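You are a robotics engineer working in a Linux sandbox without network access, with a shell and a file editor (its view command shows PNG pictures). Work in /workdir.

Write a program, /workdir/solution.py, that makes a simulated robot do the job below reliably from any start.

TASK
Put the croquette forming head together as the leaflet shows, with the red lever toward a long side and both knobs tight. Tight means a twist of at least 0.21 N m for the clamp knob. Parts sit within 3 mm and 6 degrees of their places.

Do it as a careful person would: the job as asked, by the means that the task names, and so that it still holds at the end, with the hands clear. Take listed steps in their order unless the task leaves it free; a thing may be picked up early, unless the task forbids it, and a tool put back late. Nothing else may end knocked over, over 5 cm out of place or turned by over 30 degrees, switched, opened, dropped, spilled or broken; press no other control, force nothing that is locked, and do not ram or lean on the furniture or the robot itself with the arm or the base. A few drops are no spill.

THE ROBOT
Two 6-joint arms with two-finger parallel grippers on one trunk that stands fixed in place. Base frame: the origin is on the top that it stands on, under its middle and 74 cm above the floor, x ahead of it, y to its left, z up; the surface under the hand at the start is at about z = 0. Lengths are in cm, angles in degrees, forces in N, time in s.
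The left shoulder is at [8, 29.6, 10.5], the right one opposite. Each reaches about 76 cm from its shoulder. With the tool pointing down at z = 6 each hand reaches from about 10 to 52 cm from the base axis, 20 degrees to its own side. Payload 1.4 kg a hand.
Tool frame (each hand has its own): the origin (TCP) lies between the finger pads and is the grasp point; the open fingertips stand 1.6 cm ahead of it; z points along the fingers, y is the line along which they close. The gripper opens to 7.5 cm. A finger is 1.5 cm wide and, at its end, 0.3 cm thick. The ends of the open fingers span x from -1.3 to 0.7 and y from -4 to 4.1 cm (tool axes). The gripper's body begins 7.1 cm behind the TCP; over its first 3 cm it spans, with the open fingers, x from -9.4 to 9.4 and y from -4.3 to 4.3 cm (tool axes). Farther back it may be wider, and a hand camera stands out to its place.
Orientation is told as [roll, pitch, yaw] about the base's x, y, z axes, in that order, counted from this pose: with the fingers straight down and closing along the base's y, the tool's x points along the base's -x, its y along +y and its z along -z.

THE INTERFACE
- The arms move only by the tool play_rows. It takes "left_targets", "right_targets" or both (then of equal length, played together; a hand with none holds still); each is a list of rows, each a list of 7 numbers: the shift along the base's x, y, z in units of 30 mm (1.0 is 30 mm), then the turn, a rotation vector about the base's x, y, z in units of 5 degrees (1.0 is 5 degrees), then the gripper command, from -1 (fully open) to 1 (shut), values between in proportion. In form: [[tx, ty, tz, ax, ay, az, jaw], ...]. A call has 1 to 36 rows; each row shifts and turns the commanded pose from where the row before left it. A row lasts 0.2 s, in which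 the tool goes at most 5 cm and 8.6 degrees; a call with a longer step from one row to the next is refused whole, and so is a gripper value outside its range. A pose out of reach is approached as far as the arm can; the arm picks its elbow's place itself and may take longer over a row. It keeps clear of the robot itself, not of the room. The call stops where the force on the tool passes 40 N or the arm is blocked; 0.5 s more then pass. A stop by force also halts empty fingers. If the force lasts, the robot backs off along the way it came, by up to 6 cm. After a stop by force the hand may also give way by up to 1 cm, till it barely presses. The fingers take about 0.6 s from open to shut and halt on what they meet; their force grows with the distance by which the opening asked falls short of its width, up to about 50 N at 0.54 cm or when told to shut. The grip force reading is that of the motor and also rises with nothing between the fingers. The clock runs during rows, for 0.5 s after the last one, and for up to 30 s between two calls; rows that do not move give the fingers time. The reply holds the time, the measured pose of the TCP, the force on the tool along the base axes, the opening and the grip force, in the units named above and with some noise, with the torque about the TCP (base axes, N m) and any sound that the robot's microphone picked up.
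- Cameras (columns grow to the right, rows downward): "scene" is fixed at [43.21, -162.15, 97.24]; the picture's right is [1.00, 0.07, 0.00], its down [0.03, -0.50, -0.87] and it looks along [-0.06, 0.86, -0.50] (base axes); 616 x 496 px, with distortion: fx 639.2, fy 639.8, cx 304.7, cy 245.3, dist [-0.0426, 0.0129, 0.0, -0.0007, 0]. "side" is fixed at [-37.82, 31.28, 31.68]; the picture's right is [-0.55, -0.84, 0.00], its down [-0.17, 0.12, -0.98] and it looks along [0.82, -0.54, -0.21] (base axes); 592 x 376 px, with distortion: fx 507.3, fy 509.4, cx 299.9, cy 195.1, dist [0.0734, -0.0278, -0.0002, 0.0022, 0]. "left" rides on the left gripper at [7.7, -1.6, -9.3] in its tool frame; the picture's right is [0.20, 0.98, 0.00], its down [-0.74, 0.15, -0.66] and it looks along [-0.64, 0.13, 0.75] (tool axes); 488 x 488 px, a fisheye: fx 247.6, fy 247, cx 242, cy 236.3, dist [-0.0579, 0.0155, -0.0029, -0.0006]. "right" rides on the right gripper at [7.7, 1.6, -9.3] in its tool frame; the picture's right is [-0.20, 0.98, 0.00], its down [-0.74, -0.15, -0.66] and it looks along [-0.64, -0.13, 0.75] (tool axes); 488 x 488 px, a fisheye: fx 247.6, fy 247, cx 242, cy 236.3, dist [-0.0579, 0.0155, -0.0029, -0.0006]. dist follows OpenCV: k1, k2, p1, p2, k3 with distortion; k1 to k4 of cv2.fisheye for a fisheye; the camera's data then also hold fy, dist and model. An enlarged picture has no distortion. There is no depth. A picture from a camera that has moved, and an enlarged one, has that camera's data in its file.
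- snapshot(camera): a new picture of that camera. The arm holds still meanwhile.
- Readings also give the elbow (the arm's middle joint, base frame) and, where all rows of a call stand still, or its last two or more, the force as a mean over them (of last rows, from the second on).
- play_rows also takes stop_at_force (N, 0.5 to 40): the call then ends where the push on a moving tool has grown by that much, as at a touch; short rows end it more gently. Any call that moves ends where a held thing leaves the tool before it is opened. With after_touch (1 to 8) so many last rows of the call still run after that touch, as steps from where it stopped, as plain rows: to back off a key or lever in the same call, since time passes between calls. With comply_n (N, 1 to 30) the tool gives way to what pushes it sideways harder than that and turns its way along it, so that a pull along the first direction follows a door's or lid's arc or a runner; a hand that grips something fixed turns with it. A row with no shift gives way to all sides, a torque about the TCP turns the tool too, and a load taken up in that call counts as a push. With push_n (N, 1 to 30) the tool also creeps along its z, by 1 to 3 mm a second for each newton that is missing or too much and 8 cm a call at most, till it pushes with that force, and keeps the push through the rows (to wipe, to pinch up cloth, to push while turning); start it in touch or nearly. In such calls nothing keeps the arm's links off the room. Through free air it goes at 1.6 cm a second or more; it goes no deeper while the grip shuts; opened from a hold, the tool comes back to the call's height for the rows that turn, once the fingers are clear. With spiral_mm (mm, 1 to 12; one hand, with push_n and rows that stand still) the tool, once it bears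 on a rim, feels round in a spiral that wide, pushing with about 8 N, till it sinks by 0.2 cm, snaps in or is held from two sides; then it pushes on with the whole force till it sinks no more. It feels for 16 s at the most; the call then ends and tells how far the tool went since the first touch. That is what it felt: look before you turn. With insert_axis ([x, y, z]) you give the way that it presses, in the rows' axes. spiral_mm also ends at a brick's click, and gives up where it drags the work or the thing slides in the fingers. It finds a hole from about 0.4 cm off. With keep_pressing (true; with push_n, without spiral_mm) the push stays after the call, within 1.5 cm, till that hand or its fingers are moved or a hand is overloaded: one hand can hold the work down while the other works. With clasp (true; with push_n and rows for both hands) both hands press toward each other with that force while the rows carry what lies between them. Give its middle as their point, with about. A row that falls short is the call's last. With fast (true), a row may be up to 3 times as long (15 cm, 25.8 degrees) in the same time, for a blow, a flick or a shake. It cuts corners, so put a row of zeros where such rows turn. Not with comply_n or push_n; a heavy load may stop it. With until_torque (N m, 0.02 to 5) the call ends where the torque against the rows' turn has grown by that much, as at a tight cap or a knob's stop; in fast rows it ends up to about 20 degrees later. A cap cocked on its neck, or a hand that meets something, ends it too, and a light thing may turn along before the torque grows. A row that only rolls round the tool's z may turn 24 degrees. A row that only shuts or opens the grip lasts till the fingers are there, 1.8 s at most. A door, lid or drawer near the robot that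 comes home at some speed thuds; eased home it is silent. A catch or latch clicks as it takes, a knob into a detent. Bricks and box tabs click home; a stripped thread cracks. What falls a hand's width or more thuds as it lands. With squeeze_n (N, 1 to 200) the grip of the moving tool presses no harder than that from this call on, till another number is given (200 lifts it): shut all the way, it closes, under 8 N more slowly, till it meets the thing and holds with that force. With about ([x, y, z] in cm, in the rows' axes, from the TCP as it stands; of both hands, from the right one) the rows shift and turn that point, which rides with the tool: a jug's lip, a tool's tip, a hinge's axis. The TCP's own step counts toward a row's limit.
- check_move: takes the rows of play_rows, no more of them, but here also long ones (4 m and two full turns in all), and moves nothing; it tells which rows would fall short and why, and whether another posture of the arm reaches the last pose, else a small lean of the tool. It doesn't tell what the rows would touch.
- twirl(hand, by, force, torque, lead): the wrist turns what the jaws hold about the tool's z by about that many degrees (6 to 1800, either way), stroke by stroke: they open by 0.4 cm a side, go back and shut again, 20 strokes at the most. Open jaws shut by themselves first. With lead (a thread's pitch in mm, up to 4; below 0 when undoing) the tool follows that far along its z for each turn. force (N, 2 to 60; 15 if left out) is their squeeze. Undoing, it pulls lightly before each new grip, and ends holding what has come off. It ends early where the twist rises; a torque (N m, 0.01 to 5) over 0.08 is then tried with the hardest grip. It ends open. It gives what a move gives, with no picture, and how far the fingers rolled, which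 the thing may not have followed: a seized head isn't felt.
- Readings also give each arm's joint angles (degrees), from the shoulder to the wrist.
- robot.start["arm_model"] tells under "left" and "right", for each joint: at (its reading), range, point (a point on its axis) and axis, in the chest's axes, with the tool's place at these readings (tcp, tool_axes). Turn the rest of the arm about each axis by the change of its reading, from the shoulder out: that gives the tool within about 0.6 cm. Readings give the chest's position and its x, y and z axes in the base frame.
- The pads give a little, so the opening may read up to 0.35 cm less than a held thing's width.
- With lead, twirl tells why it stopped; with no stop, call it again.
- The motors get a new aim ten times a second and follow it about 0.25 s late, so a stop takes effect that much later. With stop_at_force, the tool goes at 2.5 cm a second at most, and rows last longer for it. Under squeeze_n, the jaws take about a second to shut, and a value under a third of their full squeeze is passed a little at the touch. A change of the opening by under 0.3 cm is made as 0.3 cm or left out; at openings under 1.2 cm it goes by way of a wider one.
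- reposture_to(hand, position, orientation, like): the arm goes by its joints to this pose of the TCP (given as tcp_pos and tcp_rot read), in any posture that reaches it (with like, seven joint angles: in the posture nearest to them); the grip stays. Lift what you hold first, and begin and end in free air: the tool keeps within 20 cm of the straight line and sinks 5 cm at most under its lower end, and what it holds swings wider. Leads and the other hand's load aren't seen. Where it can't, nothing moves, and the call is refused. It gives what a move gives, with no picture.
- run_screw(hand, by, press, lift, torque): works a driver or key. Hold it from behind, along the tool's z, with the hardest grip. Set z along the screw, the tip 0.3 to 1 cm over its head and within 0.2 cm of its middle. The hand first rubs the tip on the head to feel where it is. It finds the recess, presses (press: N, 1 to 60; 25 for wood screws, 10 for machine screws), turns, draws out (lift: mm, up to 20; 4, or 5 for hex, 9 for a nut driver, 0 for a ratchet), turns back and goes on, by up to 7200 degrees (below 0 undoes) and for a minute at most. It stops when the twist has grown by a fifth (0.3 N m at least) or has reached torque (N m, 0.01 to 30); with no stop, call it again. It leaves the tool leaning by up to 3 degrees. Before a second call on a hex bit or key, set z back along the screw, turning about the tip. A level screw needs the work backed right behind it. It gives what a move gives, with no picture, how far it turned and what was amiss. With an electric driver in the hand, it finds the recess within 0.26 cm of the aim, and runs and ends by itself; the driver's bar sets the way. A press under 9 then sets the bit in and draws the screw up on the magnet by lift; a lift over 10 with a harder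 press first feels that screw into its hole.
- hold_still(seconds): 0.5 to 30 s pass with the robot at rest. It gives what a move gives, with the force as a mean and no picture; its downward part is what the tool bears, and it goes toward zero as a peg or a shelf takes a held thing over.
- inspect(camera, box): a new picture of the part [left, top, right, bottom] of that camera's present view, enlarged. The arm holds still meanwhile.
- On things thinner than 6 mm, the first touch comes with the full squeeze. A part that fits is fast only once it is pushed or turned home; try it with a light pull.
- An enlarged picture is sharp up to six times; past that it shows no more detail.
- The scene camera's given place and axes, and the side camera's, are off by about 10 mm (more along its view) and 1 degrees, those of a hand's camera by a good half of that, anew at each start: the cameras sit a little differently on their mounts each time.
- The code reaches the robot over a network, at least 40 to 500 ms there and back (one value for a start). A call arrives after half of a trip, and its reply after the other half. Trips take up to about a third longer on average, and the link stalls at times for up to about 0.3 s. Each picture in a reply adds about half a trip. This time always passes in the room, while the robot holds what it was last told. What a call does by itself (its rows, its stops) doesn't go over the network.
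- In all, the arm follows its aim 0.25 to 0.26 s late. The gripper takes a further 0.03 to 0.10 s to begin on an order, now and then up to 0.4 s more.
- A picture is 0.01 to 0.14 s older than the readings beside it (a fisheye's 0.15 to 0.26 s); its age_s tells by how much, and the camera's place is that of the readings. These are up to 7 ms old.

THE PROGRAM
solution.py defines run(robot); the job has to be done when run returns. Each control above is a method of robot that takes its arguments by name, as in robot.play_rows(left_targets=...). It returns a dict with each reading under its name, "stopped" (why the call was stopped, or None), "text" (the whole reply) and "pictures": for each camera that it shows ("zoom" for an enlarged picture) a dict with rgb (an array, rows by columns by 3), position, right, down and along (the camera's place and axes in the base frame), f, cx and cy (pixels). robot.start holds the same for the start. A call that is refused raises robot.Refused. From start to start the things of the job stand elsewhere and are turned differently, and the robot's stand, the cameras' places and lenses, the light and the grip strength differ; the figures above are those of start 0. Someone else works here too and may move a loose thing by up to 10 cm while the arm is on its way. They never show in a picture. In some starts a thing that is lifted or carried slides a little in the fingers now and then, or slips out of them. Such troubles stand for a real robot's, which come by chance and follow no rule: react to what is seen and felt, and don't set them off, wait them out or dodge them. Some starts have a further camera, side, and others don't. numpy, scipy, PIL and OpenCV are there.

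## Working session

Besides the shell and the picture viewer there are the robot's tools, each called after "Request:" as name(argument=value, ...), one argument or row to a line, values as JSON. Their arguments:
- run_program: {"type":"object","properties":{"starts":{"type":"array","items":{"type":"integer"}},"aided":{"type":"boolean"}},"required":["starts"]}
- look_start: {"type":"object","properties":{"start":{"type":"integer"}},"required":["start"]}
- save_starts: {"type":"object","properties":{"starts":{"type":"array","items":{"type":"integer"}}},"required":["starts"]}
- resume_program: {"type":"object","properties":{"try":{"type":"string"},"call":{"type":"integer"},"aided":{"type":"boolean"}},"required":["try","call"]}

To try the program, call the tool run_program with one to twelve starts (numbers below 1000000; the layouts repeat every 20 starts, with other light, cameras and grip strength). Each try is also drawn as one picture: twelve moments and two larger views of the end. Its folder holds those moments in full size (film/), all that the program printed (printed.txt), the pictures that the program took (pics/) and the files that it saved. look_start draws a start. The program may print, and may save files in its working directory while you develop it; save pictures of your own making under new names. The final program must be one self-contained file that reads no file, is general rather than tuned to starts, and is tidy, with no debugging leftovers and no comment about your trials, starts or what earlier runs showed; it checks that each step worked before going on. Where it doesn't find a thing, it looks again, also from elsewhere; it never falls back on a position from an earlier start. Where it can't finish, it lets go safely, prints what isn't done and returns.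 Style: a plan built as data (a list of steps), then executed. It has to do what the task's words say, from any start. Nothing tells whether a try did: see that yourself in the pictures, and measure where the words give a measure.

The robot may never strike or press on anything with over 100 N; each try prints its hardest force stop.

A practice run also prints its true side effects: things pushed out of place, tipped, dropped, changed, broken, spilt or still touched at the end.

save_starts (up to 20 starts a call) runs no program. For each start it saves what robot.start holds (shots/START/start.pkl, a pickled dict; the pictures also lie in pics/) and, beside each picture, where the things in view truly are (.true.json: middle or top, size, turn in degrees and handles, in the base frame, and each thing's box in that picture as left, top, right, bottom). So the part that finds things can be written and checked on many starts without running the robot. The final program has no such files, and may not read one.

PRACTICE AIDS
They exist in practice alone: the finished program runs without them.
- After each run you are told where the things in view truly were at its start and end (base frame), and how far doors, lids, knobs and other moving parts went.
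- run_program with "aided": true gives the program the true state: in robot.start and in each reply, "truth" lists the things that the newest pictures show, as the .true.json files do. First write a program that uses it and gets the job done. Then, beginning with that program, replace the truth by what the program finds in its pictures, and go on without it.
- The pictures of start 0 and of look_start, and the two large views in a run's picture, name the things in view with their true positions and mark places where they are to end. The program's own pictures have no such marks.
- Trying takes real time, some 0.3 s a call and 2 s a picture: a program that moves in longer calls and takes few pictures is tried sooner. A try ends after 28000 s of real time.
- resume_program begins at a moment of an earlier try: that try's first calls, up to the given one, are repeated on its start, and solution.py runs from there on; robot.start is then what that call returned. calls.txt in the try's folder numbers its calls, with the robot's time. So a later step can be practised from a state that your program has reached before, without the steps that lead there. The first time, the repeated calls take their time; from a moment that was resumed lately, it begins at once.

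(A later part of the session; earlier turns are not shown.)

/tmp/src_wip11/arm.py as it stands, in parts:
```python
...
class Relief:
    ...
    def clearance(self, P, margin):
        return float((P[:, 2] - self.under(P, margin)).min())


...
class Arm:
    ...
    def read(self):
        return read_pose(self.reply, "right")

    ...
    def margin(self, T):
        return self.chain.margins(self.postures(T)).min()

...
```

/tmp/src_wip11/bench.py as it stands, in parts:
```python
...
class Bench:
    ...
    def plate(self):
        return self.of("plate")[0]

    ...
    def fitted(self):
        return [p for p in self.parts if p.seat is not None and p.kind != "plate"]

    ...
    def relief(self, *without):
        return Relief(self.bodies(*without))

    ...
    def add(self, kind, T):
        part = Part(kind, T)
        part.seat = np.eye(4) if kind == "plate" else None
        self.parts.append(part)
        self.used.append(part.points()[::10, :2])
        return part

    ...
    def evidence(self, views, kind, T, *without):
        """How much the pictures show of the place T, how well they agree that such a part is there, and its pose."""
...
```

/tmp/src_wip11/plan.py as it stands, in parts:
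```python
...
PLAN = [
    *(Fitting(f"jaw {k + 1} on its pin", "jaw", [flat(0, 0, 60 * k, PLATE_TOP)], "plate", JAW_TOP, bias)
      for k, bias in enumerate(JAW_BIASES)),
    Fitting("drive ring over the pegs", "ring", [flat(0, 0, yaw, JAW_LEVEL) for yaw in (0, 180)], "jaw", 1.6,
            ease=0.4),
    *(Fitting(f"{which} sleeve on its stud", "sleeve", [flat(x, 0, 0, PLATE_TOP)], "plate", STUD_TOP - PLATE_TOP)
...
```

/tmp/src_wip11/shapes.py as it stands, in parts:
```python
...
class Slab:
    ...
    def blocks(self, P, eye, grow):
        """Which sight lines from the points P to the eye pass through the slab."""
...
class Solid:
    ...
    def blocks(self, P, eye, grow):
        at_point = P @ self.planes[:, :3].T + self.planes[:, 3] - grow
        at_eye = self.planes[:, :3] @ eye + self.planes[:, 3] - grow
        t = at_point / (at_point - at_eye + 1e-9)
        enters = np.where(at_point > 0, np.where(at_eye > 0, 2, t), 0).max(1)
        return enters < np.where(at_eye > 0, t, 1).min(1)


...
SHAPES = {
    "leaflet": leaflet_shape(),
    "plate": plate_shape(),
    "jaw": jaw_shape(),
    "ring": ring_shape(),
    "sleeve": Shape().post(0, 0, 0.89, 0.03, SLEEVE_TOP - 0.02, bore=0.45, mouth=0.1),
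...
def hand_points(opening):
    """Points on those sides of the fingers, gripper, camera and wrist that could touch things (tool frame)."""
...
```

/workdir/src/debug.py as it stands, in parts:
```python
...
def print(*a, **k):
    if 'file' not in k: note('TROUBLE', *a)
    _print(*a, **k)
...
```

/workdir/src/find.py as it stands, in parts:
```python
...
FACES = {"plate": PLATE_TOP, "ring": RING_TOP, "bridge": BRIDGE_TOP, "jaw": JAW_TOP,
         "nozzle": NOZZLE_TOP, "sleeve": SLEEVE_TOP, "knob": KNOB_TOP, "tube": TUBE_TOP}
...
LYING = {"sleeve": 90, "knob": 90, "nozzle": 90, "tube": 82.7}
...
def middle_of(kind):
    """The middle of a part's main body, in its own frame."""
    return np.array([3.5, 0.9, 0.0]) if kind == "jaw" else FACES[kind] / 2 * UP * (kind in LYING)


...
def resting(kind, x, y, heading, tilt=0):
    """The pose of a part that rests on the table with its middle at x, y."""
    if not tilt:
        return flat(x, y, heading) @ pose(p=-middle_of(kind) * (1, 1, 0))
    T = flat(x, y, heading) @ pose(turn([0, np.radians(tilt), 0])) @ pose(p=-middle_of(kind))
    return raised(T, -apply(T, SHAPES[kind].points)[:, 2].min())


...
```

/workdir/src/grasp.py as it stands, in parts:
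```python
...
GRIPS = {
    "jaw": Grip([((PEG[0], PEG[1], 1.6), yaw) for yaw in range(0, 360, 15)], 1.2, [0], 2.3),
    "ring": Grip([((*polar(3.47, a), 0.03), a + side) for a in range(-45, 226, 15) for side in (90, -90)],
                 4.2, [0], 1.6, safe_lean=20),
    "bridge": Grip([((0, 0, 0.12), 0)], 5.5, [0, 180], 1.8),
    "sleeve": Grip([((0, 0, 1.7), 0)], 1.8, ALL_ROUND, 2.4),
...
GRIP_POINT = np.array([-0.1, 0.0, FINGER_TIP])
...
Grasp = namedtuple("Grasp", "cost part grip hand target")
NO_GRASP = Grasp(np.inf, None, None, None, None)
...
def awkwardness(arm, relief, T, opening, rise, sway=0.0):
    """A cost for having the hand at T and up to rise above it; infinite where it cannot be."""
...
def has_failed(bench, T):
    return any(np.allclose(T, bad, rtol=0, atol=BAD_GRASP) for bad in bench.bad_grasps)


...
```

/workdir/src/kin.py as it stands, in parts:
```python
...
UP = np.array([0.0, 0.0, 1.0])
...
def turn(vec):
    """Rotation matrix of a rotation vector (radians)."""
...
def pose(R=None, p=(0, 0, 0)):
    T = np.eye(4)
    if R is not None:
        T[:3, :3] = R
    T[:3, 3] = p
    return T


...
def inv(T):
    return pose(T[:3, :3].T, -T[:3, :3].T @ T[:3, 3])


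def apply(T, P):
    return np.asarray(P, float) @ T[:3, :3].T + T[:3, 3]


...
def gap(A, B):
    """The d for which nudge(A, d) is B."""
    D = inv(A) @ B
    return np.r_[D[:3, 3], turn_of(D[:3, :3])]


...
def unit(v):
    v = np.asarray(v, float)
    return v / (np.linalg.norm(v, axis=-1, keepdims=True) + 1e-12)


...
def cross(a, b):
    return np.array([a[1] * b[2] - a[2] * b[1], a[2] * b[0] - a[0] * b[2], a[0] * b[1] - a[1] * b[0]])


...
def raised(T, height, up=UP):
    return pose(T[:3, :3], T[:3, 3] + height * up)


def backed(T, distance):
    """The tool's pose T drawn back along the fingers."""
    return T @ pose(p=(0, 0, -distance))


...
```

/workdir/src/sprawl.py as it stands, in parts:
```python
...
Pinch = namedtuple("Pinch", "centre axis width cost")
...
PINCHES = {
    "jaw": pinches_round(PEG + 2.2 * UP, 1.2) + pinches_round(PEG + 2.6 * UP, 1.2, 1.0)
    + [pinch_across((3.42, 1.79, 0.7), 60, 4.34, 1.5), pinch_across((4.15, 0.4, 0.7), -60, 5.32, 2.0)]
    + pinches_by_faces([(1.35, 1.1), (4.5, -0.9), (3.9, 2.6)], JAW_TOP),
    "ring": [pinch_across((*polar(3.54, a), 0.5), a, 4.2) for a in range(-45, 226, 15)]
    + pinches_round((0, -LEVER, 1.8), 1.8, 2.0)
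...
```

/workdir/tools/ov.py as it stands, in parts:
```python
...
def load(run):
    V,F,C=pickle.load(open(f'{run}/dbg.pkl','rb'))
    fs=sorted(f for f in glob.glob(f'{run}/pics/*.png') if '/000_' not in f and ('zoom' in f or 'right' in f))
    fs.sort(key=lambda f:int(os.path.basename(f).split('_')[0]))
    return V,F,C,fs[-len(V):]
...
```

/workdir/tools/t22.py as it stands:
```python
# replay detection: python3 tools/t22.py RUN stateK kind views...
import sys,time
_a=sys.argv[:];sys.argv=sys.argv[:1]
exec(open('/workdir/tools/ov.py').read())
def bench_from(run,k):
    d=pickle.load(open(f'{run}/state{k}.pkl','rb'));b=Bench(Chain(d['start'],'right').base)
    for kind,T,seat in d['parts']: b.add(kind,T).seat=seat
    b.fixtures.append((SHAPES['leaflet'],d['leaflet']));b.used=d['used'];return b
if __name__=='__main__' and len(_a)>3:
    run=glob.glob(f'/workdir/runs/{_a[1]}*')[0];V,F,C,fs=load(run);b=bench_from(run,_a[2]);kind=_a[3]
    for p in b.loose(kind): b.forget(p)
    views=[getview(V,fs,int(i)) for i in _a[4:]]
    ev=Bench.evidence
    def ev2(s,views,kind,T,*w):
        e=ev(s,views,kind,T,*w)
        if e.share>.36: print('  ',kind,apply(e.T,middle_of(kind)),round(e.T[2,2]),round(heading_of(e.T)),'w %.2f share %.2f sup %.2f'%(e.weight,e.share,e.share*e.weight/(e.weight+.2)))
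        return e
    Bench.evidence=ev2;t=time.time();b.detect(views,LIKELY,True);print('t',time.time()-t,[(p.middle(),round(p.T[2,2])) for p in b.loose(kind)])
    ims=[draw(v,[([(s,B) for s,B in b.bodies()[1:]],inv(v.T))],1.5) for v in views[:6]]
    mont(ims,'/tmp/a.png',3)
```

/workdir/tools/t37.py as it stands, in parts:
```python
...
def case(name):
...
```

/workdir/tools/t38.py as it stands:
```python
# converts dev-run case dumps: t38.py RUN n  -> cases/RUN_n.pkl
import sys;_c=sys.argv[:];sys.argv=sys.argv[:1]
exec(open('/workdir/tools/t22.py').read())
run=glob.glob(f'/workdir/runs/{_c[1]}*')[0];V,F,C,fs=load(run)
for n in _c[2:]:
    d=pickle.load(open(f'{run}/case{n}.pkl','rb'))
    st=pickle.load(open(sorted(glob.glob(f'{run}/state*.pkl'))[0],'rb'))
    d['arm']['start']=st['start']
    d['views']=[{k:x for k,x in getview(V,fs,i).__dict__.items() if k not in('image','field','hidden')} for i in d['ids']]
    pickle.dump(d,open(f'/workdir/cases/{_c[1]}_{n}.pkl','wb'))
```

```bash
cd /workdir; python3 tools/t38.py 036_start20 476; python3 tools/t38.py 036_start29 361;  python3 tools/t38.py 036_start25 823 979 1075; for r in 21 31 37 23 27; do ls runs/036_start$r | grep case | tr '\n' ' '; echo; grep -E "ASKEW|TROUBLE" runs/036_start$r/log.txt | head -14 | cut -c1-170; done; grep -E "ASKEW|TROUBLE|SNATCH" runs/036_start25/log.txt | tail -24 | cut -c1-170
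```

```text
case1036.pkl case1052.pkl case318.pkl case334.pkl case420.pkl case436.pkl case524.pkl case540.pkl case626.pkl case642.pkl case728.pkl case744.pkl case832.pkl case848.pkl case934.pkl case950.pkl 
 262  888 TROUBLE second sleeve on its stud: dropped
 318 1036 ASKEW sleeve near [ 37.54 -14.86  10.13] 8 views -> False
 334 1089 ASKEW sleeve near [ 43.11 -20.15   0.  ] 8 views -> False
 368 1202 TROUBLE second sleeve on its stud: no sleeve was found
 420 1383 ASKEW sleeve near [ 37.54 -14.86  10.13] 8 views -> False
 436 1447 ASKEW sleeve near [ 43.1  -20.18   0.  ] 8 views -> False
 470 1569 TROUBLE second sleeve on its stud: no sleeve was found
 524 1748 ASKEW sleeve near [ 37.54 -14.86  10.13] 8 views -> False
 540 1809 ASKEW sleeve near [ 43.07 -20.22   0.  ] 8 views -> False
 572 1914 TROUBLE second sleeve on its stud: no sleeve was found
 626 2076 ASKEW sleeve near [ 37.54 -14.86  10.13] 8 views -> False
 642 2122 ASKEW sleeve near [ 43.1  -20.13   0.  ] 8 views -> False
 676 2214 TROUBLE second sleeve on its stud: no sleeve was found
 728 2366 ASKEW sleeve near [ 37.54 -14.86  10.13] 8 views -> False
case337.pkl case353.pkl case439.pkl case455.pkl 
 281  824 TROUBLE second sleeve on its stud: dropped
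 337  977 ASKEW sleeve near [34.52 -7.04 10.03] 8 views -> False
 353 1025 ASKEW sleeve near [ 40.09 -12.02   0.  ] 8 views -> False
 387 1126 TROUBLE second sleeve on its stud: no sleeve was found
 439 1288 ASKEW sleeve near [34.52 -7.04 10.03] 8 views -> False
 455 1340 ASKEW sleeve near [ 40.11 -12.03   0.  ] 8 views -> False
 492 1469 TROUBLE second sleeve on its stud: the sleeve is not where it was
 535 1618 TROUBLE second sleeve on its stud: the sleeve is not where it was
 572 1742 TROUBLE second sleeve on its stud: the hand cannot get at the sleeve
 613 1879 TROUBLE second sleeve on its stud: the sleeve is not where it was
 652 1987 TROUBLE second sleeve on its stud: the hand cannot get at the sleeve
 692 2101 TROUBLE second sleeve on its stud: the sleeve is not where it was
 731 2212 TROUBLE second sleeve on its stud: the hand cannot get at the sleeve
 732 2223 TROUBLE Not done: second sleeve on its stud; bridge on the studs; first knob on its stud; second knob on its stud; nozzle in the bridge; filling tube in the noz
case369.pkl case385.pkl case471.pkl case487.pkl case573.pkl case589.pkl case677.pkl case693.pkl case743.pkl case759.pkl case811.pkl case827.pkl case911.pkl case927.pkl case979.pkl case995.pkl 
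 258  750 TROUBLE first sleeve on its stud: the sleeve is not where it was
 313  928 TROUBLE second sleeve on its stud: dropped
 369 1081 ASKEW sleeve near [ 36.25 -17.38  10.13] 8 views -> False
 385 1131 ASKEW sleeve near [ 41.05 -23.39   0.  ] 8 views -> False
 417 1230 TROUBLE second sleeve on its stud: no sleeve was found
 471 1408 ASKEW sleeve near [ 36.25 -17.38  10.13] 8 views -> False
 487 1460 ASKEW sleeve near [ 41.11 -23.36   0.  ] 8 views -> False
 521 1554 TROUBLE second sleeve on its stud: no sleeve was found
 573 1708 ASKEW sleeve near [ 36.25 -17.38  10.13] 8 views -> False
 589 1760 ASKEW sleeve near [ 41.09 -23.38   0.  ] 8 views -> False
 623 1851 TROUBLE second sleeve on its stud: no sleeve was found
 677 1984 ASKEW sleeve near [ 36.25 -17.38  10.13] 8 views -> False
 693 2032 ASKEW sleeve near [ 41.09 -23.39   0.  ] 8 views -> [47.2 -9.7  1.3] up [ 0.1  -0.85 -0.51] tilt 121 minz -0.31
 693 2033 TROUBLE second sleeve on its stud: the hand cannot get at the sleeve
case1054.pkl case1070.pkl case1156.pkl case1172.pkl case1258.pkl case1274.pkl case1362.pkl case1378.pkl case1464.pkl case1480.pkl case414.pkl case616.pkl case746.pkl case762.pkl case848.pkl case864.pkl case950.pkl case966.pkl 
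 276  784 TROUBLE second sleeve on its stud: dropped
 334  894 TROUBLE bridge on the studs: dropped
 360  947 TROUBLE bridge on the studs: dropped
 414 1086 ASKEW bridge near [ 45.24 -13.84   9.86] 8 views -> [ 44.1 -15.2   4.9] up [-0.01  0.05  1.  ] tilt 3 minz 4.68
 449 1178 TROUBLE bridge on the studs: the bridge is not where it was
 562 1542 TROUBLE nozzle in the bridge: dropped
 616 1707 ASKEW nozzle near [ 45.12 -13.61  12.01] 8 views -> [ 47.  -23.1   3.1] up [0.02 0.   1.  ] tilt 1 minz 1.42
 690 1920 TROUBLE filling tube in the nozzle: dropped
 746 2054 ASKEW tube near [ 45.31 -13.53  11.5 ] 8 views -> False
 762 2105 ASKEW tube near [ 45.27 -13.82   0.  ] 8 views -> False
 794 2192 TROUBLE filling tube in the nozzle: no tube was found
 848 2340 ASKEW tube near [ 45.31 -13.53  11.5 ] 8 views -> False
 864 2383 ASKEW tube near [ 45.29 -13.7    0.  ] 8 views -> False
 898 2482 TROUBLE filling tube in the nozzle: no tube was found
case1063.pkl case1079.pkl case1187.pkl case1203.pkl case1311.pkl case1327.pkl case1397.pkl case1413.pkl case1485.pkl case1501.pkl case1571.pkl case1587.pkl case513.pkl case529.pkl case671.pkl case928.pkl 
 294  758 TROUBLE drive ring over the pegs: the arm stopped (stopped in row 5 (right hand): the held thing left the tool; the commanded pose is now the measured one)
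 386 1012 TROUBLE second sleeve on its stud: dropped
 426 1113 TROUBLE second sleeve on its stud: the hand cannot get at the sleeve
 462 1228 TROUBLE second sleeve on its stud: the hand cannot get at the sleeve
 513 1394 ASKEW sleeve near [ 52.11 -67.15   0.89] 6 views -> False
 529 1448 ASKEW sleeve near [ 45.3  -17.43   0.  ] 8 views -> [ 36.9 -13.7   2.7] up [ 0.98 -0.19 -0.05] tilt 93 minz 1.72
 623 1716 TROUBLE bridge on the studs: dropped
 635 1741 TROUBLE bridge on the studs: the hand cannot get at the bridge
 645 1765 TROUBLE bridge on the studs: the hand cannot get at the bridge
 671 1845 ASKEW bridge near [ 40.03 -25.62   0.  ] 8 views -> [ 40.2 -25.6  -0.1] up [-0.02 -0.02  1.  ] tilt 2 minz -0.17
 719 1929 TROUBLE bridge on the studs: dropped
 872 2417 TROUBLE nozzle in the bridge: dropped
 928 2554 ASKEW nozzle near [ 45.13 -17.44   9.8 ] 8 views -> [ 45.  -18.6   7.6] up [ 0.02 -0.01  1.  ] tilt 1 minz 5.89
1007 2726 TROUBLE filling tube in the nozzle: dropped
 699 1950   SNATCH cost 0.0 width 4.0 z [ 0.13  0.08 -0.99] y [-0.49  0.87  0.  ] q [28. 17. 95. 59. 89. -1.]
 710 1984   SNATCHED w 3.86 [ 36.1 -13.7   6.8] up [0.02 0.   1.  ] tilt 1 minz 5.11 [ 0.12 -0.06  0.26  0.05 -0.21  0.17] [1.7 0.4 1.1]
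 769 2132 TROUBLE filling tube in the nozzle: dropped
 823 2280 ASKEW tube near [ 36.44 -14.05  13.05] 8 views -> [ 44.  -13.    1.6] up [0.07 0.97 0.23] tilt 77 minz 0.38
 823 2280 TROUBLE filling tube in the nozzle: the hand cannot get at the tube
 877 2434 ASKEW tube near [ 43.96 -13.01   1.64] 8 views -> False
 893 2475 ASKEW tube near [ 36.31 -13.48   0.  ] 8 views -> False
 927 2568 TROUBLE filling tube in the nozzle: no tube was found
 979 2706 ASKEW tube near [ 43.96 -13.01   1.64] 8 views -> [ 44.1 -11.1   1.6] up [ 0.93  0.16 -0.34] tilt 110 minz -0.25
 979 2706 TROUBLE filling tube in the nozzle: the hand cannot get at the tube
1021 2818 TROUBLE filling tube in the nozzle: the tube is not where it was
1075 2963 ASKEW tube near [ 51.59 -62.84   1.07] 7 views -> False
1091 3008 ASKEW tube near [ 36.21 -13.63   0.  ] 8 views -> False
1123 3108 TROUBLE filling tube in the nozzle: no tube was found
1176 3293 ASKEW tube near [ 51.59 -62.84   1.07] 7 views -> False
1192 3344 ASKEW tube near [ 36.32 -13.54   0.  ] 8 views -> [43.8 -9.1  2. ] up [ 0.06 -0.99 -0.12] tilt 97 minz 0.51
1192 3345 TROUBLE filling tube in the nozzle: the hand cannot get at the tube
1246 3524 ASKEW tube near [43.83 -9.11  1.96] 8 views -> False
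1262 3579 ASKEW tube near [ 36.23 -13.63   0.  ] 8 views -> [43.6 -9.2  2.1] up [ 0.04 -0.99 -0.11] tilt 96 minz 0.72
1262 3579 TROUBLE filling tube in the nozzle: the hand cannot get at the tube
1314 3744 ASKEW tube near [43.6  -9.23  2.13] 8 views -> [ 43.2 -11.    1.5] up [-0.88 -0.3  -0.37] tilt 111 minz -0.43
1314 3744 TROUBLE filling tube in the nozzle: the hand cannot get at the tube
1315 3753 TROUBLE Not done: filling tube in the nozzle
1315 3753 TROUBLE calls 1315 time 3753 cpu 497 MB 500
```

```bash
cd /workdir; (python3 tools/t37.py 036_start20_476 & python3 tools/t37.py 036_start29_361; wait) 2>&1 | tail -20; python3 tools/t38.py 036_start21 318 334; python3 tools/t38.py 036_start31 337;  python3 tools/t38.py 036_start37 369; python3 tools/t38.py 036_start23 746; python3 tools/t38.py 036_start27 1063; ls cases
```

```text
find 20s [ 35.5 -11.2   2.6] up [0.22 0.97 0.04] tilt 88 minz 1.63
   11 0.76 [ 35.5 -11.2   2.6] up [0.22 0.97 0.04] tilt 88 minz 1.63 w 8.0
   3 0.76 [ 35.5 -11.2   2.6] up [0.22 0.97 0.02] tilt 89 minz 1.68 w 8.0
   2 0.74 [ 35.4 -11.3   2.7] up [-0.24 -0.97  0.04] tilt 88 minz 1.73 w 8.0
   4 0.73 [ 35.4 -11.3   2.7] up [-0.24 -0.97  0.04] tilt 88 minz 1.74 w 8.0
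   5 0.65 [ 35.5 -11.2   2.5] up [ 0.04 -0.72 -0.69] tilt 134 minz 0.75 w 8.0
grasp 0s inf
find 32s [ 42.  -28.1   1. ] up [-0.27 -0.23  0.94] tilt 21 minz 0.03
   8 0.80 [ 42.  -28.1   1. ] up [-0.27 -0.23  0.94] tilt 21 minz 0.03 w 7.9
   9 0.80 [ 42.  -28.1   1. ] up [-0.27 -0.23  0.94] tilt 21 minz 0.03 w 7.9
   0 0.80 [ 42.  -28.1   1. ] up [-0.27 -0.23  0.94] tilt 21 minz 0.03 w 7.9
   3 0.80 [ 42.  -28.1   1. ] up [-0.27 -0.23  0.94] tilt 21 minz 0.03 w 7.9
   5 0.80 [ 42.  -28.1   1. ] up [-0.27 -0.23  0.94] tilt 21 minz 0.03 w 7.9
grasp 0s inf
032_start55.pkl
032_start99.pkl
033_start104.pkl
035_start33_340.pkl
035_start33_522.pkl
035_start34_315.pkl
035_start35_213.pkl
035_start35_392.pkl
035_start36_322.pkl
035_start36_484.pkl
035_start36_630.pkl
035_start36_646.pkl
035_start36_777.pkl
035_start38_146.pkl
035_start40_447.pkl
035_start40_672.pkl
035_start41_374.pkl
035_start42_359.pkl
035_start42_375.pkl
035_start42_450.pkl
035_start49_335.pkl
035_start49_465.pkl
035_start49_731.pkl
035_start50_146.pkl
035_start50_447.pkl
036_start20_476.pkl
036_start21_318.pkl
036_start21_334.pkl
036_start23_746.pkl
036_start25_1075.pkl
036_start25_823.pkl
036_start25_979.pkl
036_start27_1063.pkl
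036_start29_361.pkl
036_start31_337.pkl
036_start37_369.pkl
```

View /tmp/036_start20_476.png

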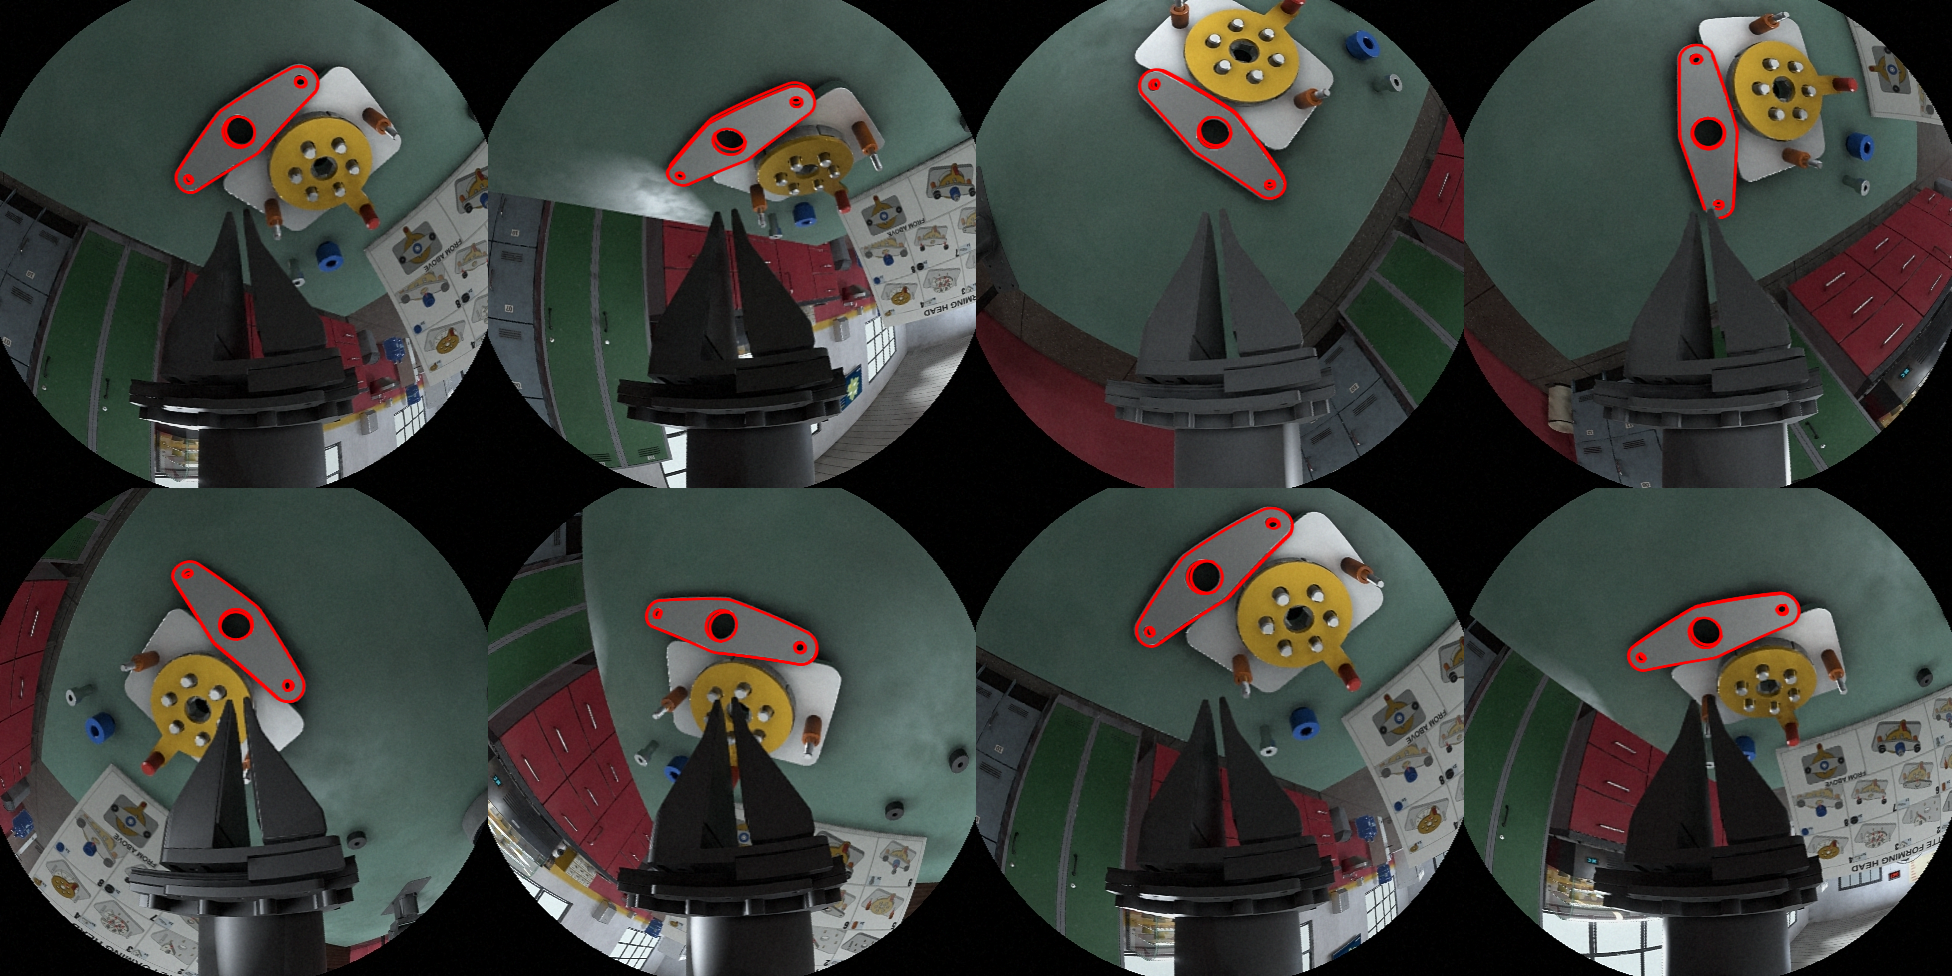

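View /tmp/036_start29_361.png

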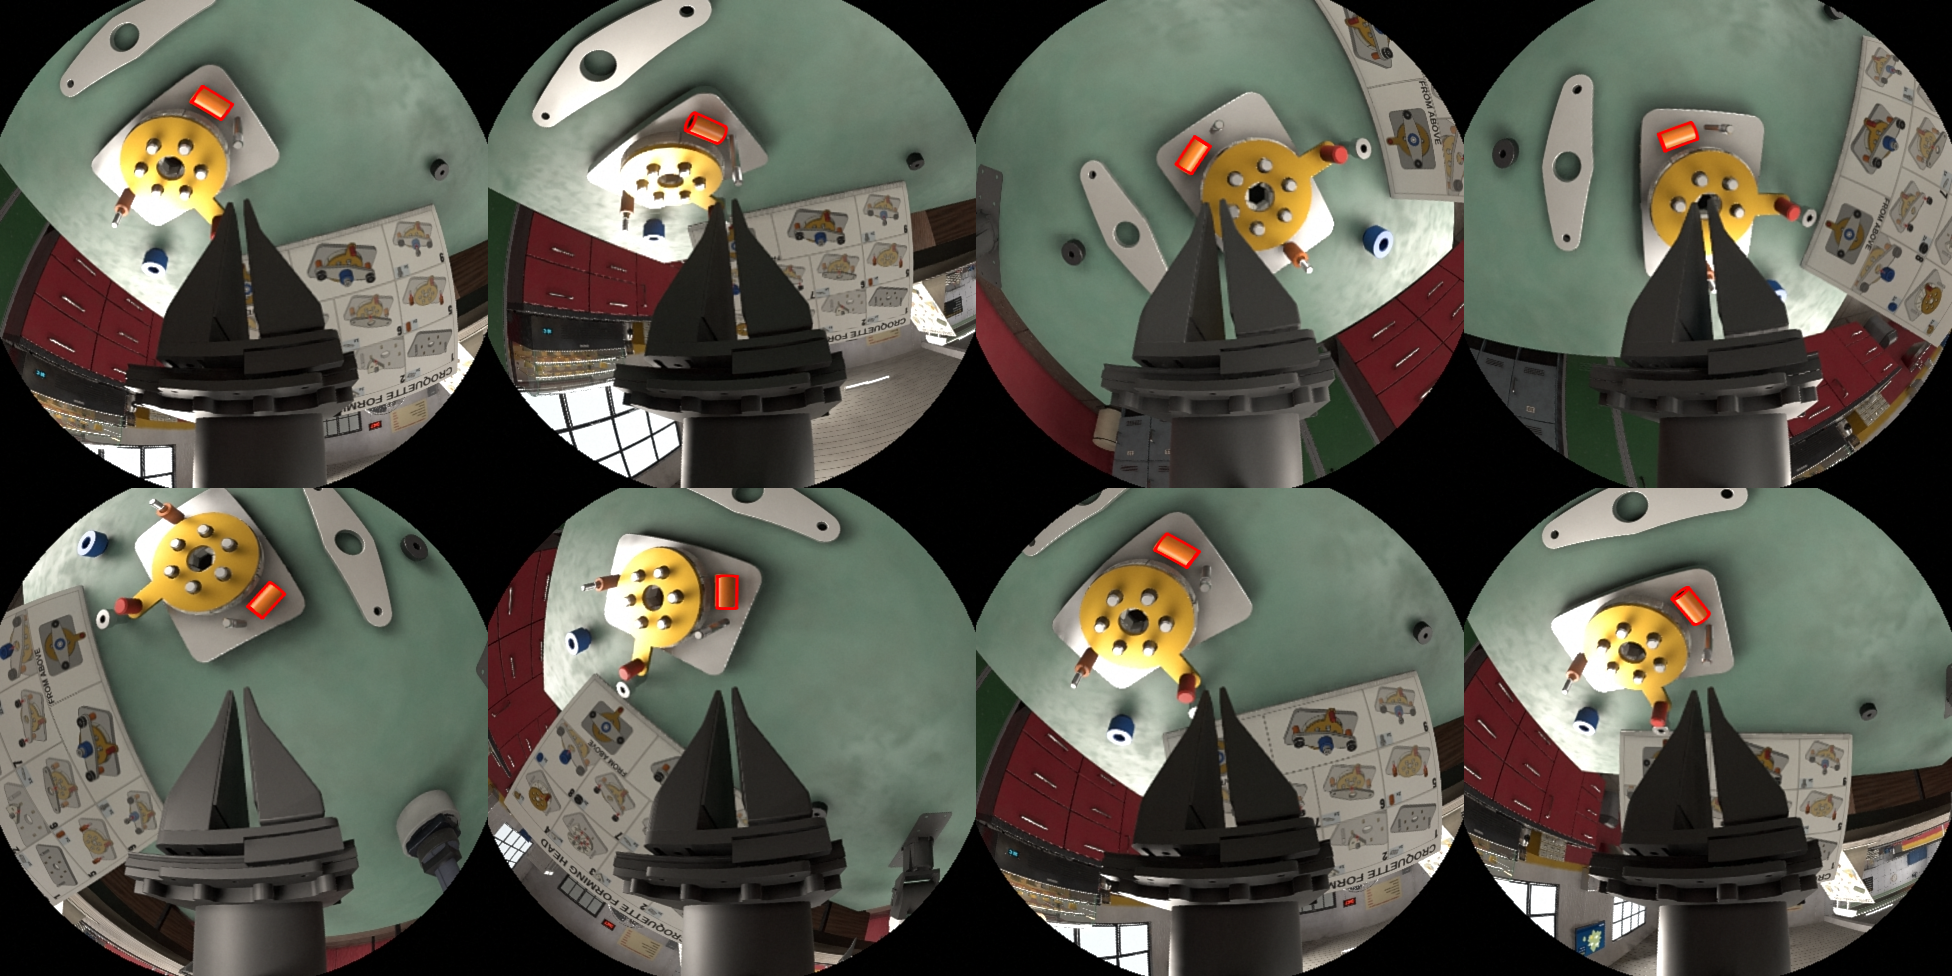

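```bash
cd /workdir; cp -r src /tmp/src_bak13; cat tools/dev.py | head -30; cat > /tmp/b.py <<'E'
import sys;sys.argv=['x']
exec(open('/workdir/tools/t37.py').read().split("if __name__")[0])
def rg(arm, bench, part, gaps=(1.7,0.9), rolls=(0,)):
    best, around, everything = NO_GRASP, bench.relief(part), bench.relief()
    info=None
    for (spare,roll), pinch, sign, swing in product(product(gaps,rolls),PINCHES[part.kind], (1, -1), range(0, 360, 10)):
        y = sign * np.array(pinch.axis, float)
        z = turn(np.radians(swing) * y) @ (UP if abs(y[2]) < 0.5 else (1, 0, 0))
        G = pose(np.array([cross(y, z), y, z]).T, pinch.centre) @ pose(turn([np.radians(roll),0,0])) @ pose(p=0.5 * UP - GRIP_POINT)
        T, opening = part.T @ G, pinch.width + spare
        cost = pinch.cost + np.interp(z[2], (-0.95, -0.7, 0, 0.35, 1), (0, 0.5, 2, 6, 9)) + 2*(spare<1)+0.1*abs(roll)
        if T[2, 2] > -0.2 or cost >= best.cost or arm.margin(backed(T, 4)) < 1.5:
            continue
        cost += awkwardness(arm, around, T, opening, 3.0, 0.5) + 2 * has_failed(bench, T)
        points = hand_points(round(opening, 1))
        if cost < best.cost and everything.clearance(apply(backed(T, 7), points), 0.5) > 0:
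            cost += sum(extra for room, extra in ((0.1, np.inf), (0.4, 1.0))
                        if part.shape.blocks(apply(G, points), apply(G, -1000 * UP), room).any())
            if cost < best.cost:
                best = Grasp(cost, part, GRIPS[part.kind]._replace(width=pinch.width), G, None);info=(spare,roll,pinch.width,T[:3,2].round(2))
    return best,info
if __name__=='__main__':
  for name in ('036_start20_476','036_start29_361'):
    arm,b,views,kind,c=case(name);T=pickle.load(open(f'/tmp/{name}.T','rb'));part=b.add(kind,T)
    for rolls in ((0,),(0,18,-18)):
        t=time.time();g,i=rg(arm,b,part,rolls=rolls);print(name,rolls,g.cost,i,round(time.time()-t,1))
E
python3 /tmp/b.py; grep -n "FINGER = " -A8 src/shapes.py; sed -n 150,242p src/shapes.py
```

```text
import json,pickle,glob,sys,os
sys.path.insert(0,'/workdir/tools')
for _f in ['kin','shapes','see','find','arm','bench','grasp','plan','scout','hand','sprawl','job']: exec(open(f'/workdir/src/{_f}.py').read())
from PIL import Image
from mont import mont
np.set_printoptions(precision=3,suppress=True,linewidth=200)
def loadpic(fn):
    c=json.load(open(fn.replace('.png','.json')));c['rgb']=np.array(Image.open(fn).convert('RGB'));return c
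def truth(s):
    th={}
    for f in glob.glob(f'/workdir/shots/{s%20}/pics/*.true.json'):
        for t in json.load(open(f))['things']: th[(t['name'],tuple(t['centre']))]=t
    return list(th.values())
def draw(view,items,scale=2,im=None):
    im=cv2.resize(view.rgb,None,fx=scale,fy=scale,interpolation=cv2.INTER_CUBIC) if im is None else im
    for k,(bodies,X,*rest) in enumerate(items):
        e=Edges(view,bodies,X,rest[0] if rest else (),most=900)
        if len(e.P)==0: continue
        for u in (view.project(apply(X,e.P))+.5)*scale-.5:
            cv2.circle(im,(int(round(u[0]*16)),int(round(u[1]*16))),10,[(255,0,0),(0,255,255),(255,0,255),(0,255,0)][k%4],-1,cv2.LINE_AA,4)
    return Image.fromarray(im)
I4=np.eye(4)
KIND={'forming head plate':'plate','iris jaw':'jaw','drive ring':'ring','bridge plate':'bridge','spacer sleeve':'sleeve','clamp knob':'knob','dough nozzle':'nozzle','filling tube':'tube'}
def true_pose(t):
    k=KIND[t['name']];T=flat(*t['centre'][:2],t['yaw'])
    return T@flat(*{'jaw':(-3.0,-.85),'ring':(0,2.15)}.get(k,(0,0)))
def mkview(d):
    v=View.__new__(View);v.__dict__.update(d);v.image=cv2.GaussianBlur(((v.rgb.astype(np.float32)+8)/128)**GAMMA,(0,0),.7);v.field=(None,None);v.hidden=[];return v
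def mkarm(model,chest,given):
    a=Arm.__new__(Arm);a.chain=Chain({'arm_model':model,'chest position':chest},'right');a.given_mount=a.mount=given;a.offsets=np.zeros(6);return a
036_start20_476 (0,) 4.9854899101266525 (0.9, 0, 4.95, array([ 0.27,  0.23, -0.94])) 0.5
036_start20_476 (0, 18, -18) 4.724014056916755 (1.7, 18, 1.25, array([ 0.11, -0.08, -0.99])) 1.0
036_start29_361 (0,) inf None 0.5
036_start29_361 (0, 18, -18) inf None 1.4
233:FINGER = np.array([[1.6, 0.5, 0.28, 1.6, -0.53, 0.17, 0.0], [1.27, 0.52, 0.335, 1.0, -1.07, 0.27, -0.02],
234-                   [-1.16, 0.536, 0.76, -0.63, -2.61, 0.8, 0.05], [-3.2, 0.556, 1.6, -3.17, -4.86, 1.7, 0.21],
235-                   [-4.6, 0.6, 2.15, -4.1, -7.0, 2.2, 0.3], [-6.0, 0.6, 2.3, -4.6, -9.3, 2.3, 0.35]])
236-FINGER_TIP, FULL_OPENING = 1.6, 7.5
237-
238-
239-def box_corners(xs, ys, zs):
240-    return np.array([(x, y, z) for x in xs for y in ys for z in zs], float)
241-
                T.append(np.tile(UP, (n, 1)))
        return np.vstack(P), np.vstack(T)

    def blocks(self, P, eye, grow):
        hit = np.zeros(len(P), bool)
        for slab in self.slabs:
            hit |= slab.blocks(P, eye, grow)
        return hit


# Each part's frame has its origin on its underside; a jaw's origin is where the plate's middle will be.
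PLATE_TOP, STUD_X, STUD_TOP, PIN_TOP = 1.6, 7.84, 7.28, 2.71
PIN = np.array([4.695, 0.577, 0.0])
PEG = np.array([2.905, 1.112, 0.0])
JAW_TOP, RING_TOP, SLEEVE_TOP, BRIDGE_TOP, KNOB_TOP, NOZZLE_TOP, TUBE_TOP = 1.4, 0.6, 3.2, 1.0, 1.8, 3.4, 4.4
SPIGOT, SHANK, LEVER = 0.9, 3.0, 8.6
JAW_TIP = np.array([0.152, 1.16])
SIXTHS = [about_z(60 * k) for k in range(6)]


def plate_shape():
    quadrants = ((1, 1, 0), (-1, 1, 90), (-1, -1, 180), (1, -1, 270))
    outline = np.vstack([arc(x * 7.91, y * 4.905, 1.58, a, a + 90) for x, y, a in quadrants])
    plate = Shape().slab(outline, [(0, 0, 1.56)], 0.48, PLATE_TOP)
    for R in SIXTHS:
        plate.post(*(R @ PIN)[:2], 0.295, PLATE_TOP, PIN_TOP, bevel=0.11)
    for x in (STUD_X, -STUD_X):
        plate.post(x, 0, 0.385, PLATE_TOP, STUD_TOP, bevel=0.06)
    return plate


def jaw_shape():
    sector = np.vstack([JAW_TIP, arc(0, 0, 5.802, -19.15, 39.2)])
    jaw = Shape().slab(sector, [(*PIN[:2], 0.375)], 0.02, JAW_TOP - 0.015, corners=sector[[0, 1, -1]])
    return jaw.post(*PEG[:2], 0.6, JAW_TOP - 0.015, 3.0, bevel=0.15, foot=False)


def ring_shape():
    outline = np.vstack([arc(0, 0, 5.585, -77.5, 257.5), arc(0, -8.7, 1.21, 180, 360)])
    holes = [(0, 0, 1.495)] + [(*(R @ [2.891, 1.112, 0])[:2], 0.755) for R in SIXTHS]
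    return Shape().slab(outline, holes, 0, RING_TOP).post(0, -LEVER, 0.895, RING_TOP, 3.4, bevel=0.2)


def bridge_shape():
    outline = np.vstack([arc(7.8, 0, 1.571, -81, 81), [[0.23, 2.768], [-0.23, 2.768]],
                         arc(-7.8, 0, 1.571, 99, 261), [[-0.23, -2.768], [0.23, -2.768]]])
    return Shape().slab(outline, [(0, 0, 1.576), (7.8, 0, 0.49), (-7.8, 0, 0.49)], 0.03, BRIDGE_TOP - 0.01)


def stepped_shape(head, foot, shoulder, top, bore, mouth=0.0):
    """A bored cylinder of radius head on a narrower one of radius foot."""
    shape = Shape().post(0, 0, head, shoulder, top, bore=bore, mouth=mouth)
    return shape.post(0, 0, foot, 0.07, shoulder).rim(arc(0, 0, bore), 0.07)


def leaflet_shape():
    """The leaflet on its leaning stand, with the lines between its drawings."""
    def on_board(x, up):
        return np.array([x, up * np.sin(np.radians(27.3)), up * np.cos(np.radians(27.3))])

    leaflet = Shape().line([on_board(-21, 29.6), on_board(-21, 0), on_board(21, 0), on_board(21, 29.6)], 0.4)
    for up in (9.6, 18.1, 26.5):
        leaflet.line([on_board(-20, up), on_board(20, up)], 1.0)
    for x in (-10, 0, 10):
        leaflet.line([on_board(x, 1), on_board(x, 26.5)], 1.0)
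    corners = [p for x in (-21, 21) for p in (on_board(x, 0), on_board(x, 29.6), (x, 19.3, 0))]
    leaflet.slabs.append(Solid(np.array(corners)))
    return leaflet


SHAPES = {
    "leaflet": leaflet_shape(),
    "plate": plate_shape(),
    "jaw": jaw_shape(),
    "ring": ring_shape(),
    "sleeve": Shape().post(0, 0, 0.89, 0.03, SLEEVE_TOP - 0.02, bore=0.45, mouth=0.1),
    "bridge": bridge_shape(),
    "knob": Shape().post(0, 0, 1.472, 0.38, KNOB_TOP, bore=0.455).post(0, 0, 1.05, 0, 0.38).rim(arc(0, 0, 0.43), 0.03),
    "nozzle": stepped_shape(1.985, 1.49, SPIGOT + 0.02, NOZZLE_TOP - 0.01, bore=0.855, mouth=0.145),
    "tube": stepped_shape(1.185, 0.8, SHANK + 0.01, TUBE_TOP - 0.01, bore=0.505),
}

# Cross sections of a finger from its tip up: front z, x and outer y; back z, x and outer y; inner y.
FINGER = np.array([[1.6, 0.5, 0.28, 1.6, -0.53, 0.17, 0.0], [1.27, 0.52, 0.335, 1.0, -1.07, 0.27, -0.02],
                   [-1.16, 0.536, 0.76, -0.63, -2.61, 0.8, 0.05], [-3.2, 0.556, 1.6, -3.17, -4.86, 1.7, 0.21],
                   [-4.6, 0.6, 2.15, -4.1, -7.0, 2.2, 0.3], [-6.0, 0.6, 2.3, -4.6, -9.3, 2.3, 0.35]])
FINGER_TIP, FULL_OPENING = 1.6, 7.5


def box_corners(xs, ys, zs):
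    return np.array([(x, y, z) for x in xs for y in ys for z in zs], float)
```

```bash
cd /workdir; cat > /tmp/c.py <<'E'
exec(open('/tmp/b.py').read().split("if __name__=='__main__':\n  for")[0])
import sys as _s
rng=np.random.default_rng(0)
base={k:list(v) for k,v in PINCHES.items()}
ends={k:base[k]+[Pinch(middle_of(k),UP,FACES[k],1.0)] for k in LYING}
def depth(b,kind,T):
    P=apply(T,SHAPES[kind].points[::3]);n=0
    for p in b.fitted()+[b.plate]:
        Q=apply(inv(p.T),P)
        n+=(p.shape.blocks(Q,np.array([0,0,-1000.]),0.0)&p.shape.blocks(Q,np.array([0,0,1000.]),0.0)).sum()
    return n
def trial(name,kind,level,N=14):
    arm,b,views,_,c=case(name);res=[]
    while len(res)<N:
        x,y=rng.uniform(-13,13),rng.uniform(-10,10);h=rng.uniform(0,360)
        T=raised(resting(kind,*apply(b.plate.T,(x,y,0))[:2],h,LYING[kind]),level+0.02)
        if level and (abs(x)>9 or abs(y)>6): continue
        if depth(b,kind,T): continue
        u=unit(b.plate.T[:3,3]*(1,1,0)-T[:3,3]*(1,1,0))
        if not depth(b,kind,pose(p=0.6*u)@T): continue
        part=b.add(kind,T);r=[]
        PINCHES[kind]=base[kind];r.append(rg(arm,b,part,(1.7,))[0].cost)
        r.append(rg(arm,b,part,(1.7,0.9))[0].cost)
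        PINCHES[kind]=ends[kind];r.append(rg(arm,b,part,(1.7,0.9))[0].cost)
        r.append(rg(arm,b,part,(1.7,0.9),(0,18,-18))[0].cost)
        b.parts.remove(part);res.append(r)
    print(name,kind,level,np.isfinite(res).mean(0).round(2),flush=True)
trial('036_start25_823','tube',0);trial('036_start23_746','tube',0);trial('036_start25_823','tube',1.6);trial('036_start29_361','sleeve',1.6);trial('036_start29_361','sleeve',0)
E
time python3 /tmp/c.py
```

```text
036_start25_823 tube 0 [0.5  0.57 0.86 0.93]
036_start23_746 tube 0 [0.36 0.43 0.57 0.57]
036_start25_823 tube 1.6 [0.07 0.14 0.21 0.36]
036_start29_361 sleeve 1.6 [0.21 0.29 0.5  0.57]
036_start29_361 sleeve 0 [0.29 0.29 0.57 0.64]
real	3m1.954s
user	2m59.916s
sys	0m0.421s
```

```bash
cd /workdir; cat > /tmp/d.py <<'E'
import sys;sys.argv=['x']
exec(open('/workdir/tools/t37.py').read().split("if __name__")[0])
for f in sorted(glob.glob('/workdir/cases/*.pkl')):
    name=os.path.basename(f)[:-4]
    arm,b,views,kind,c=case(name);views=views[-8:];out=[]
    for step in PLAN:
        if isinstance(step,Fitting) and step.kind==kind:
            for seat in step.seats:
                if not any(p.kind==kind and np.linalg.norm(gap(p.seat,seat))<.9 for p in b.fitted()):
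                    e=b.evidence(views,kind,b.plate.T@seat);out.append('%.2f/%.0f'%(e.share,e.weight))
    print(name,kind,out,flush=True)
E
time python3 /tmp/d.py
```

```text
032_start55 ring ['0.34/3', '0.26/2']
032_start99 jaw ['0.26/2', '0.21/2']
033_start104 ring ['0.37/3', '0.41/2']
035_start33_340 jaw ['0.21/8']
035_start33_522 ring ['0.35/8', '0.29/7']
035_start34_315 jaw ['0.17/8', '0.22/8', '0.17/8']
035_start35_213 jaw ['0.14/2', '0.22/2', '0.20/2']
035_start35_392 jaw ['0.39/5']
035_start36_322 jaw ['0.15/7', '0.20/7', '0.15/7']
035_start36_484 jaw ['0.24/7']
035_start36_630 jaw ['0.36/5']
035_start36_646 jaw ['0.22/7']
035_start36_777 ring ['0.40/8', '0.34/8']
035_start38_146 jaw ['0.19/8', '0.13/8', '0.08/7', '0.21/7', '0.18/7']
035_start40_447 ring ['0.29/8', '0.25/7']
035_start40_672 jaw ['0.76/8', '0.31/8']
035_start41_374 ring ['0.53/8', '0.37/6']
035_start42_359 ring ['0.68/8', '0.47/7']
035_start42_375 ring ['0.70/8', '0.45/8']
035_start42_450 ring ['0.59/8', '0.45/7']
035_start49_335 jaw ['0.20/8']
035_start49_465 ring ['0.29/8', '0.23/8']
035_start49_731 ring ['0.33/8', '0.36/8']
035_start50_146 jaw ['0.20/8', '0.13/8', '0.12/7', '0.17/6', '0.17/7']
035_start50_447 ring ['0.38/8', '0.31/8']
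036_start20_476 bridge ['0.26/8']
036_start21_318 sleeve ['0.00/0', '0.76/7']
036_start21_334 sleeve ['0.00/0', '0.76/7']
036_start23_746 tube ['0.79/7']
036_start25_1075 tube ['0.00/0']
036_start25_823 tube ['0.34/7']
036_start25_979 tube ['0.33/7']
036_start27_1063 tube ['0.80/7']
036_start29_361 sleeve ['0.00/0', '0.26/8']
036_start31_337 sleeve ['0.00/0', '0.79/7']
036_start37_369 sleeve ['0.00/0', '0.76/7']
real	0m12.909s
user	0m12.829s
sys	0m0.191s
```

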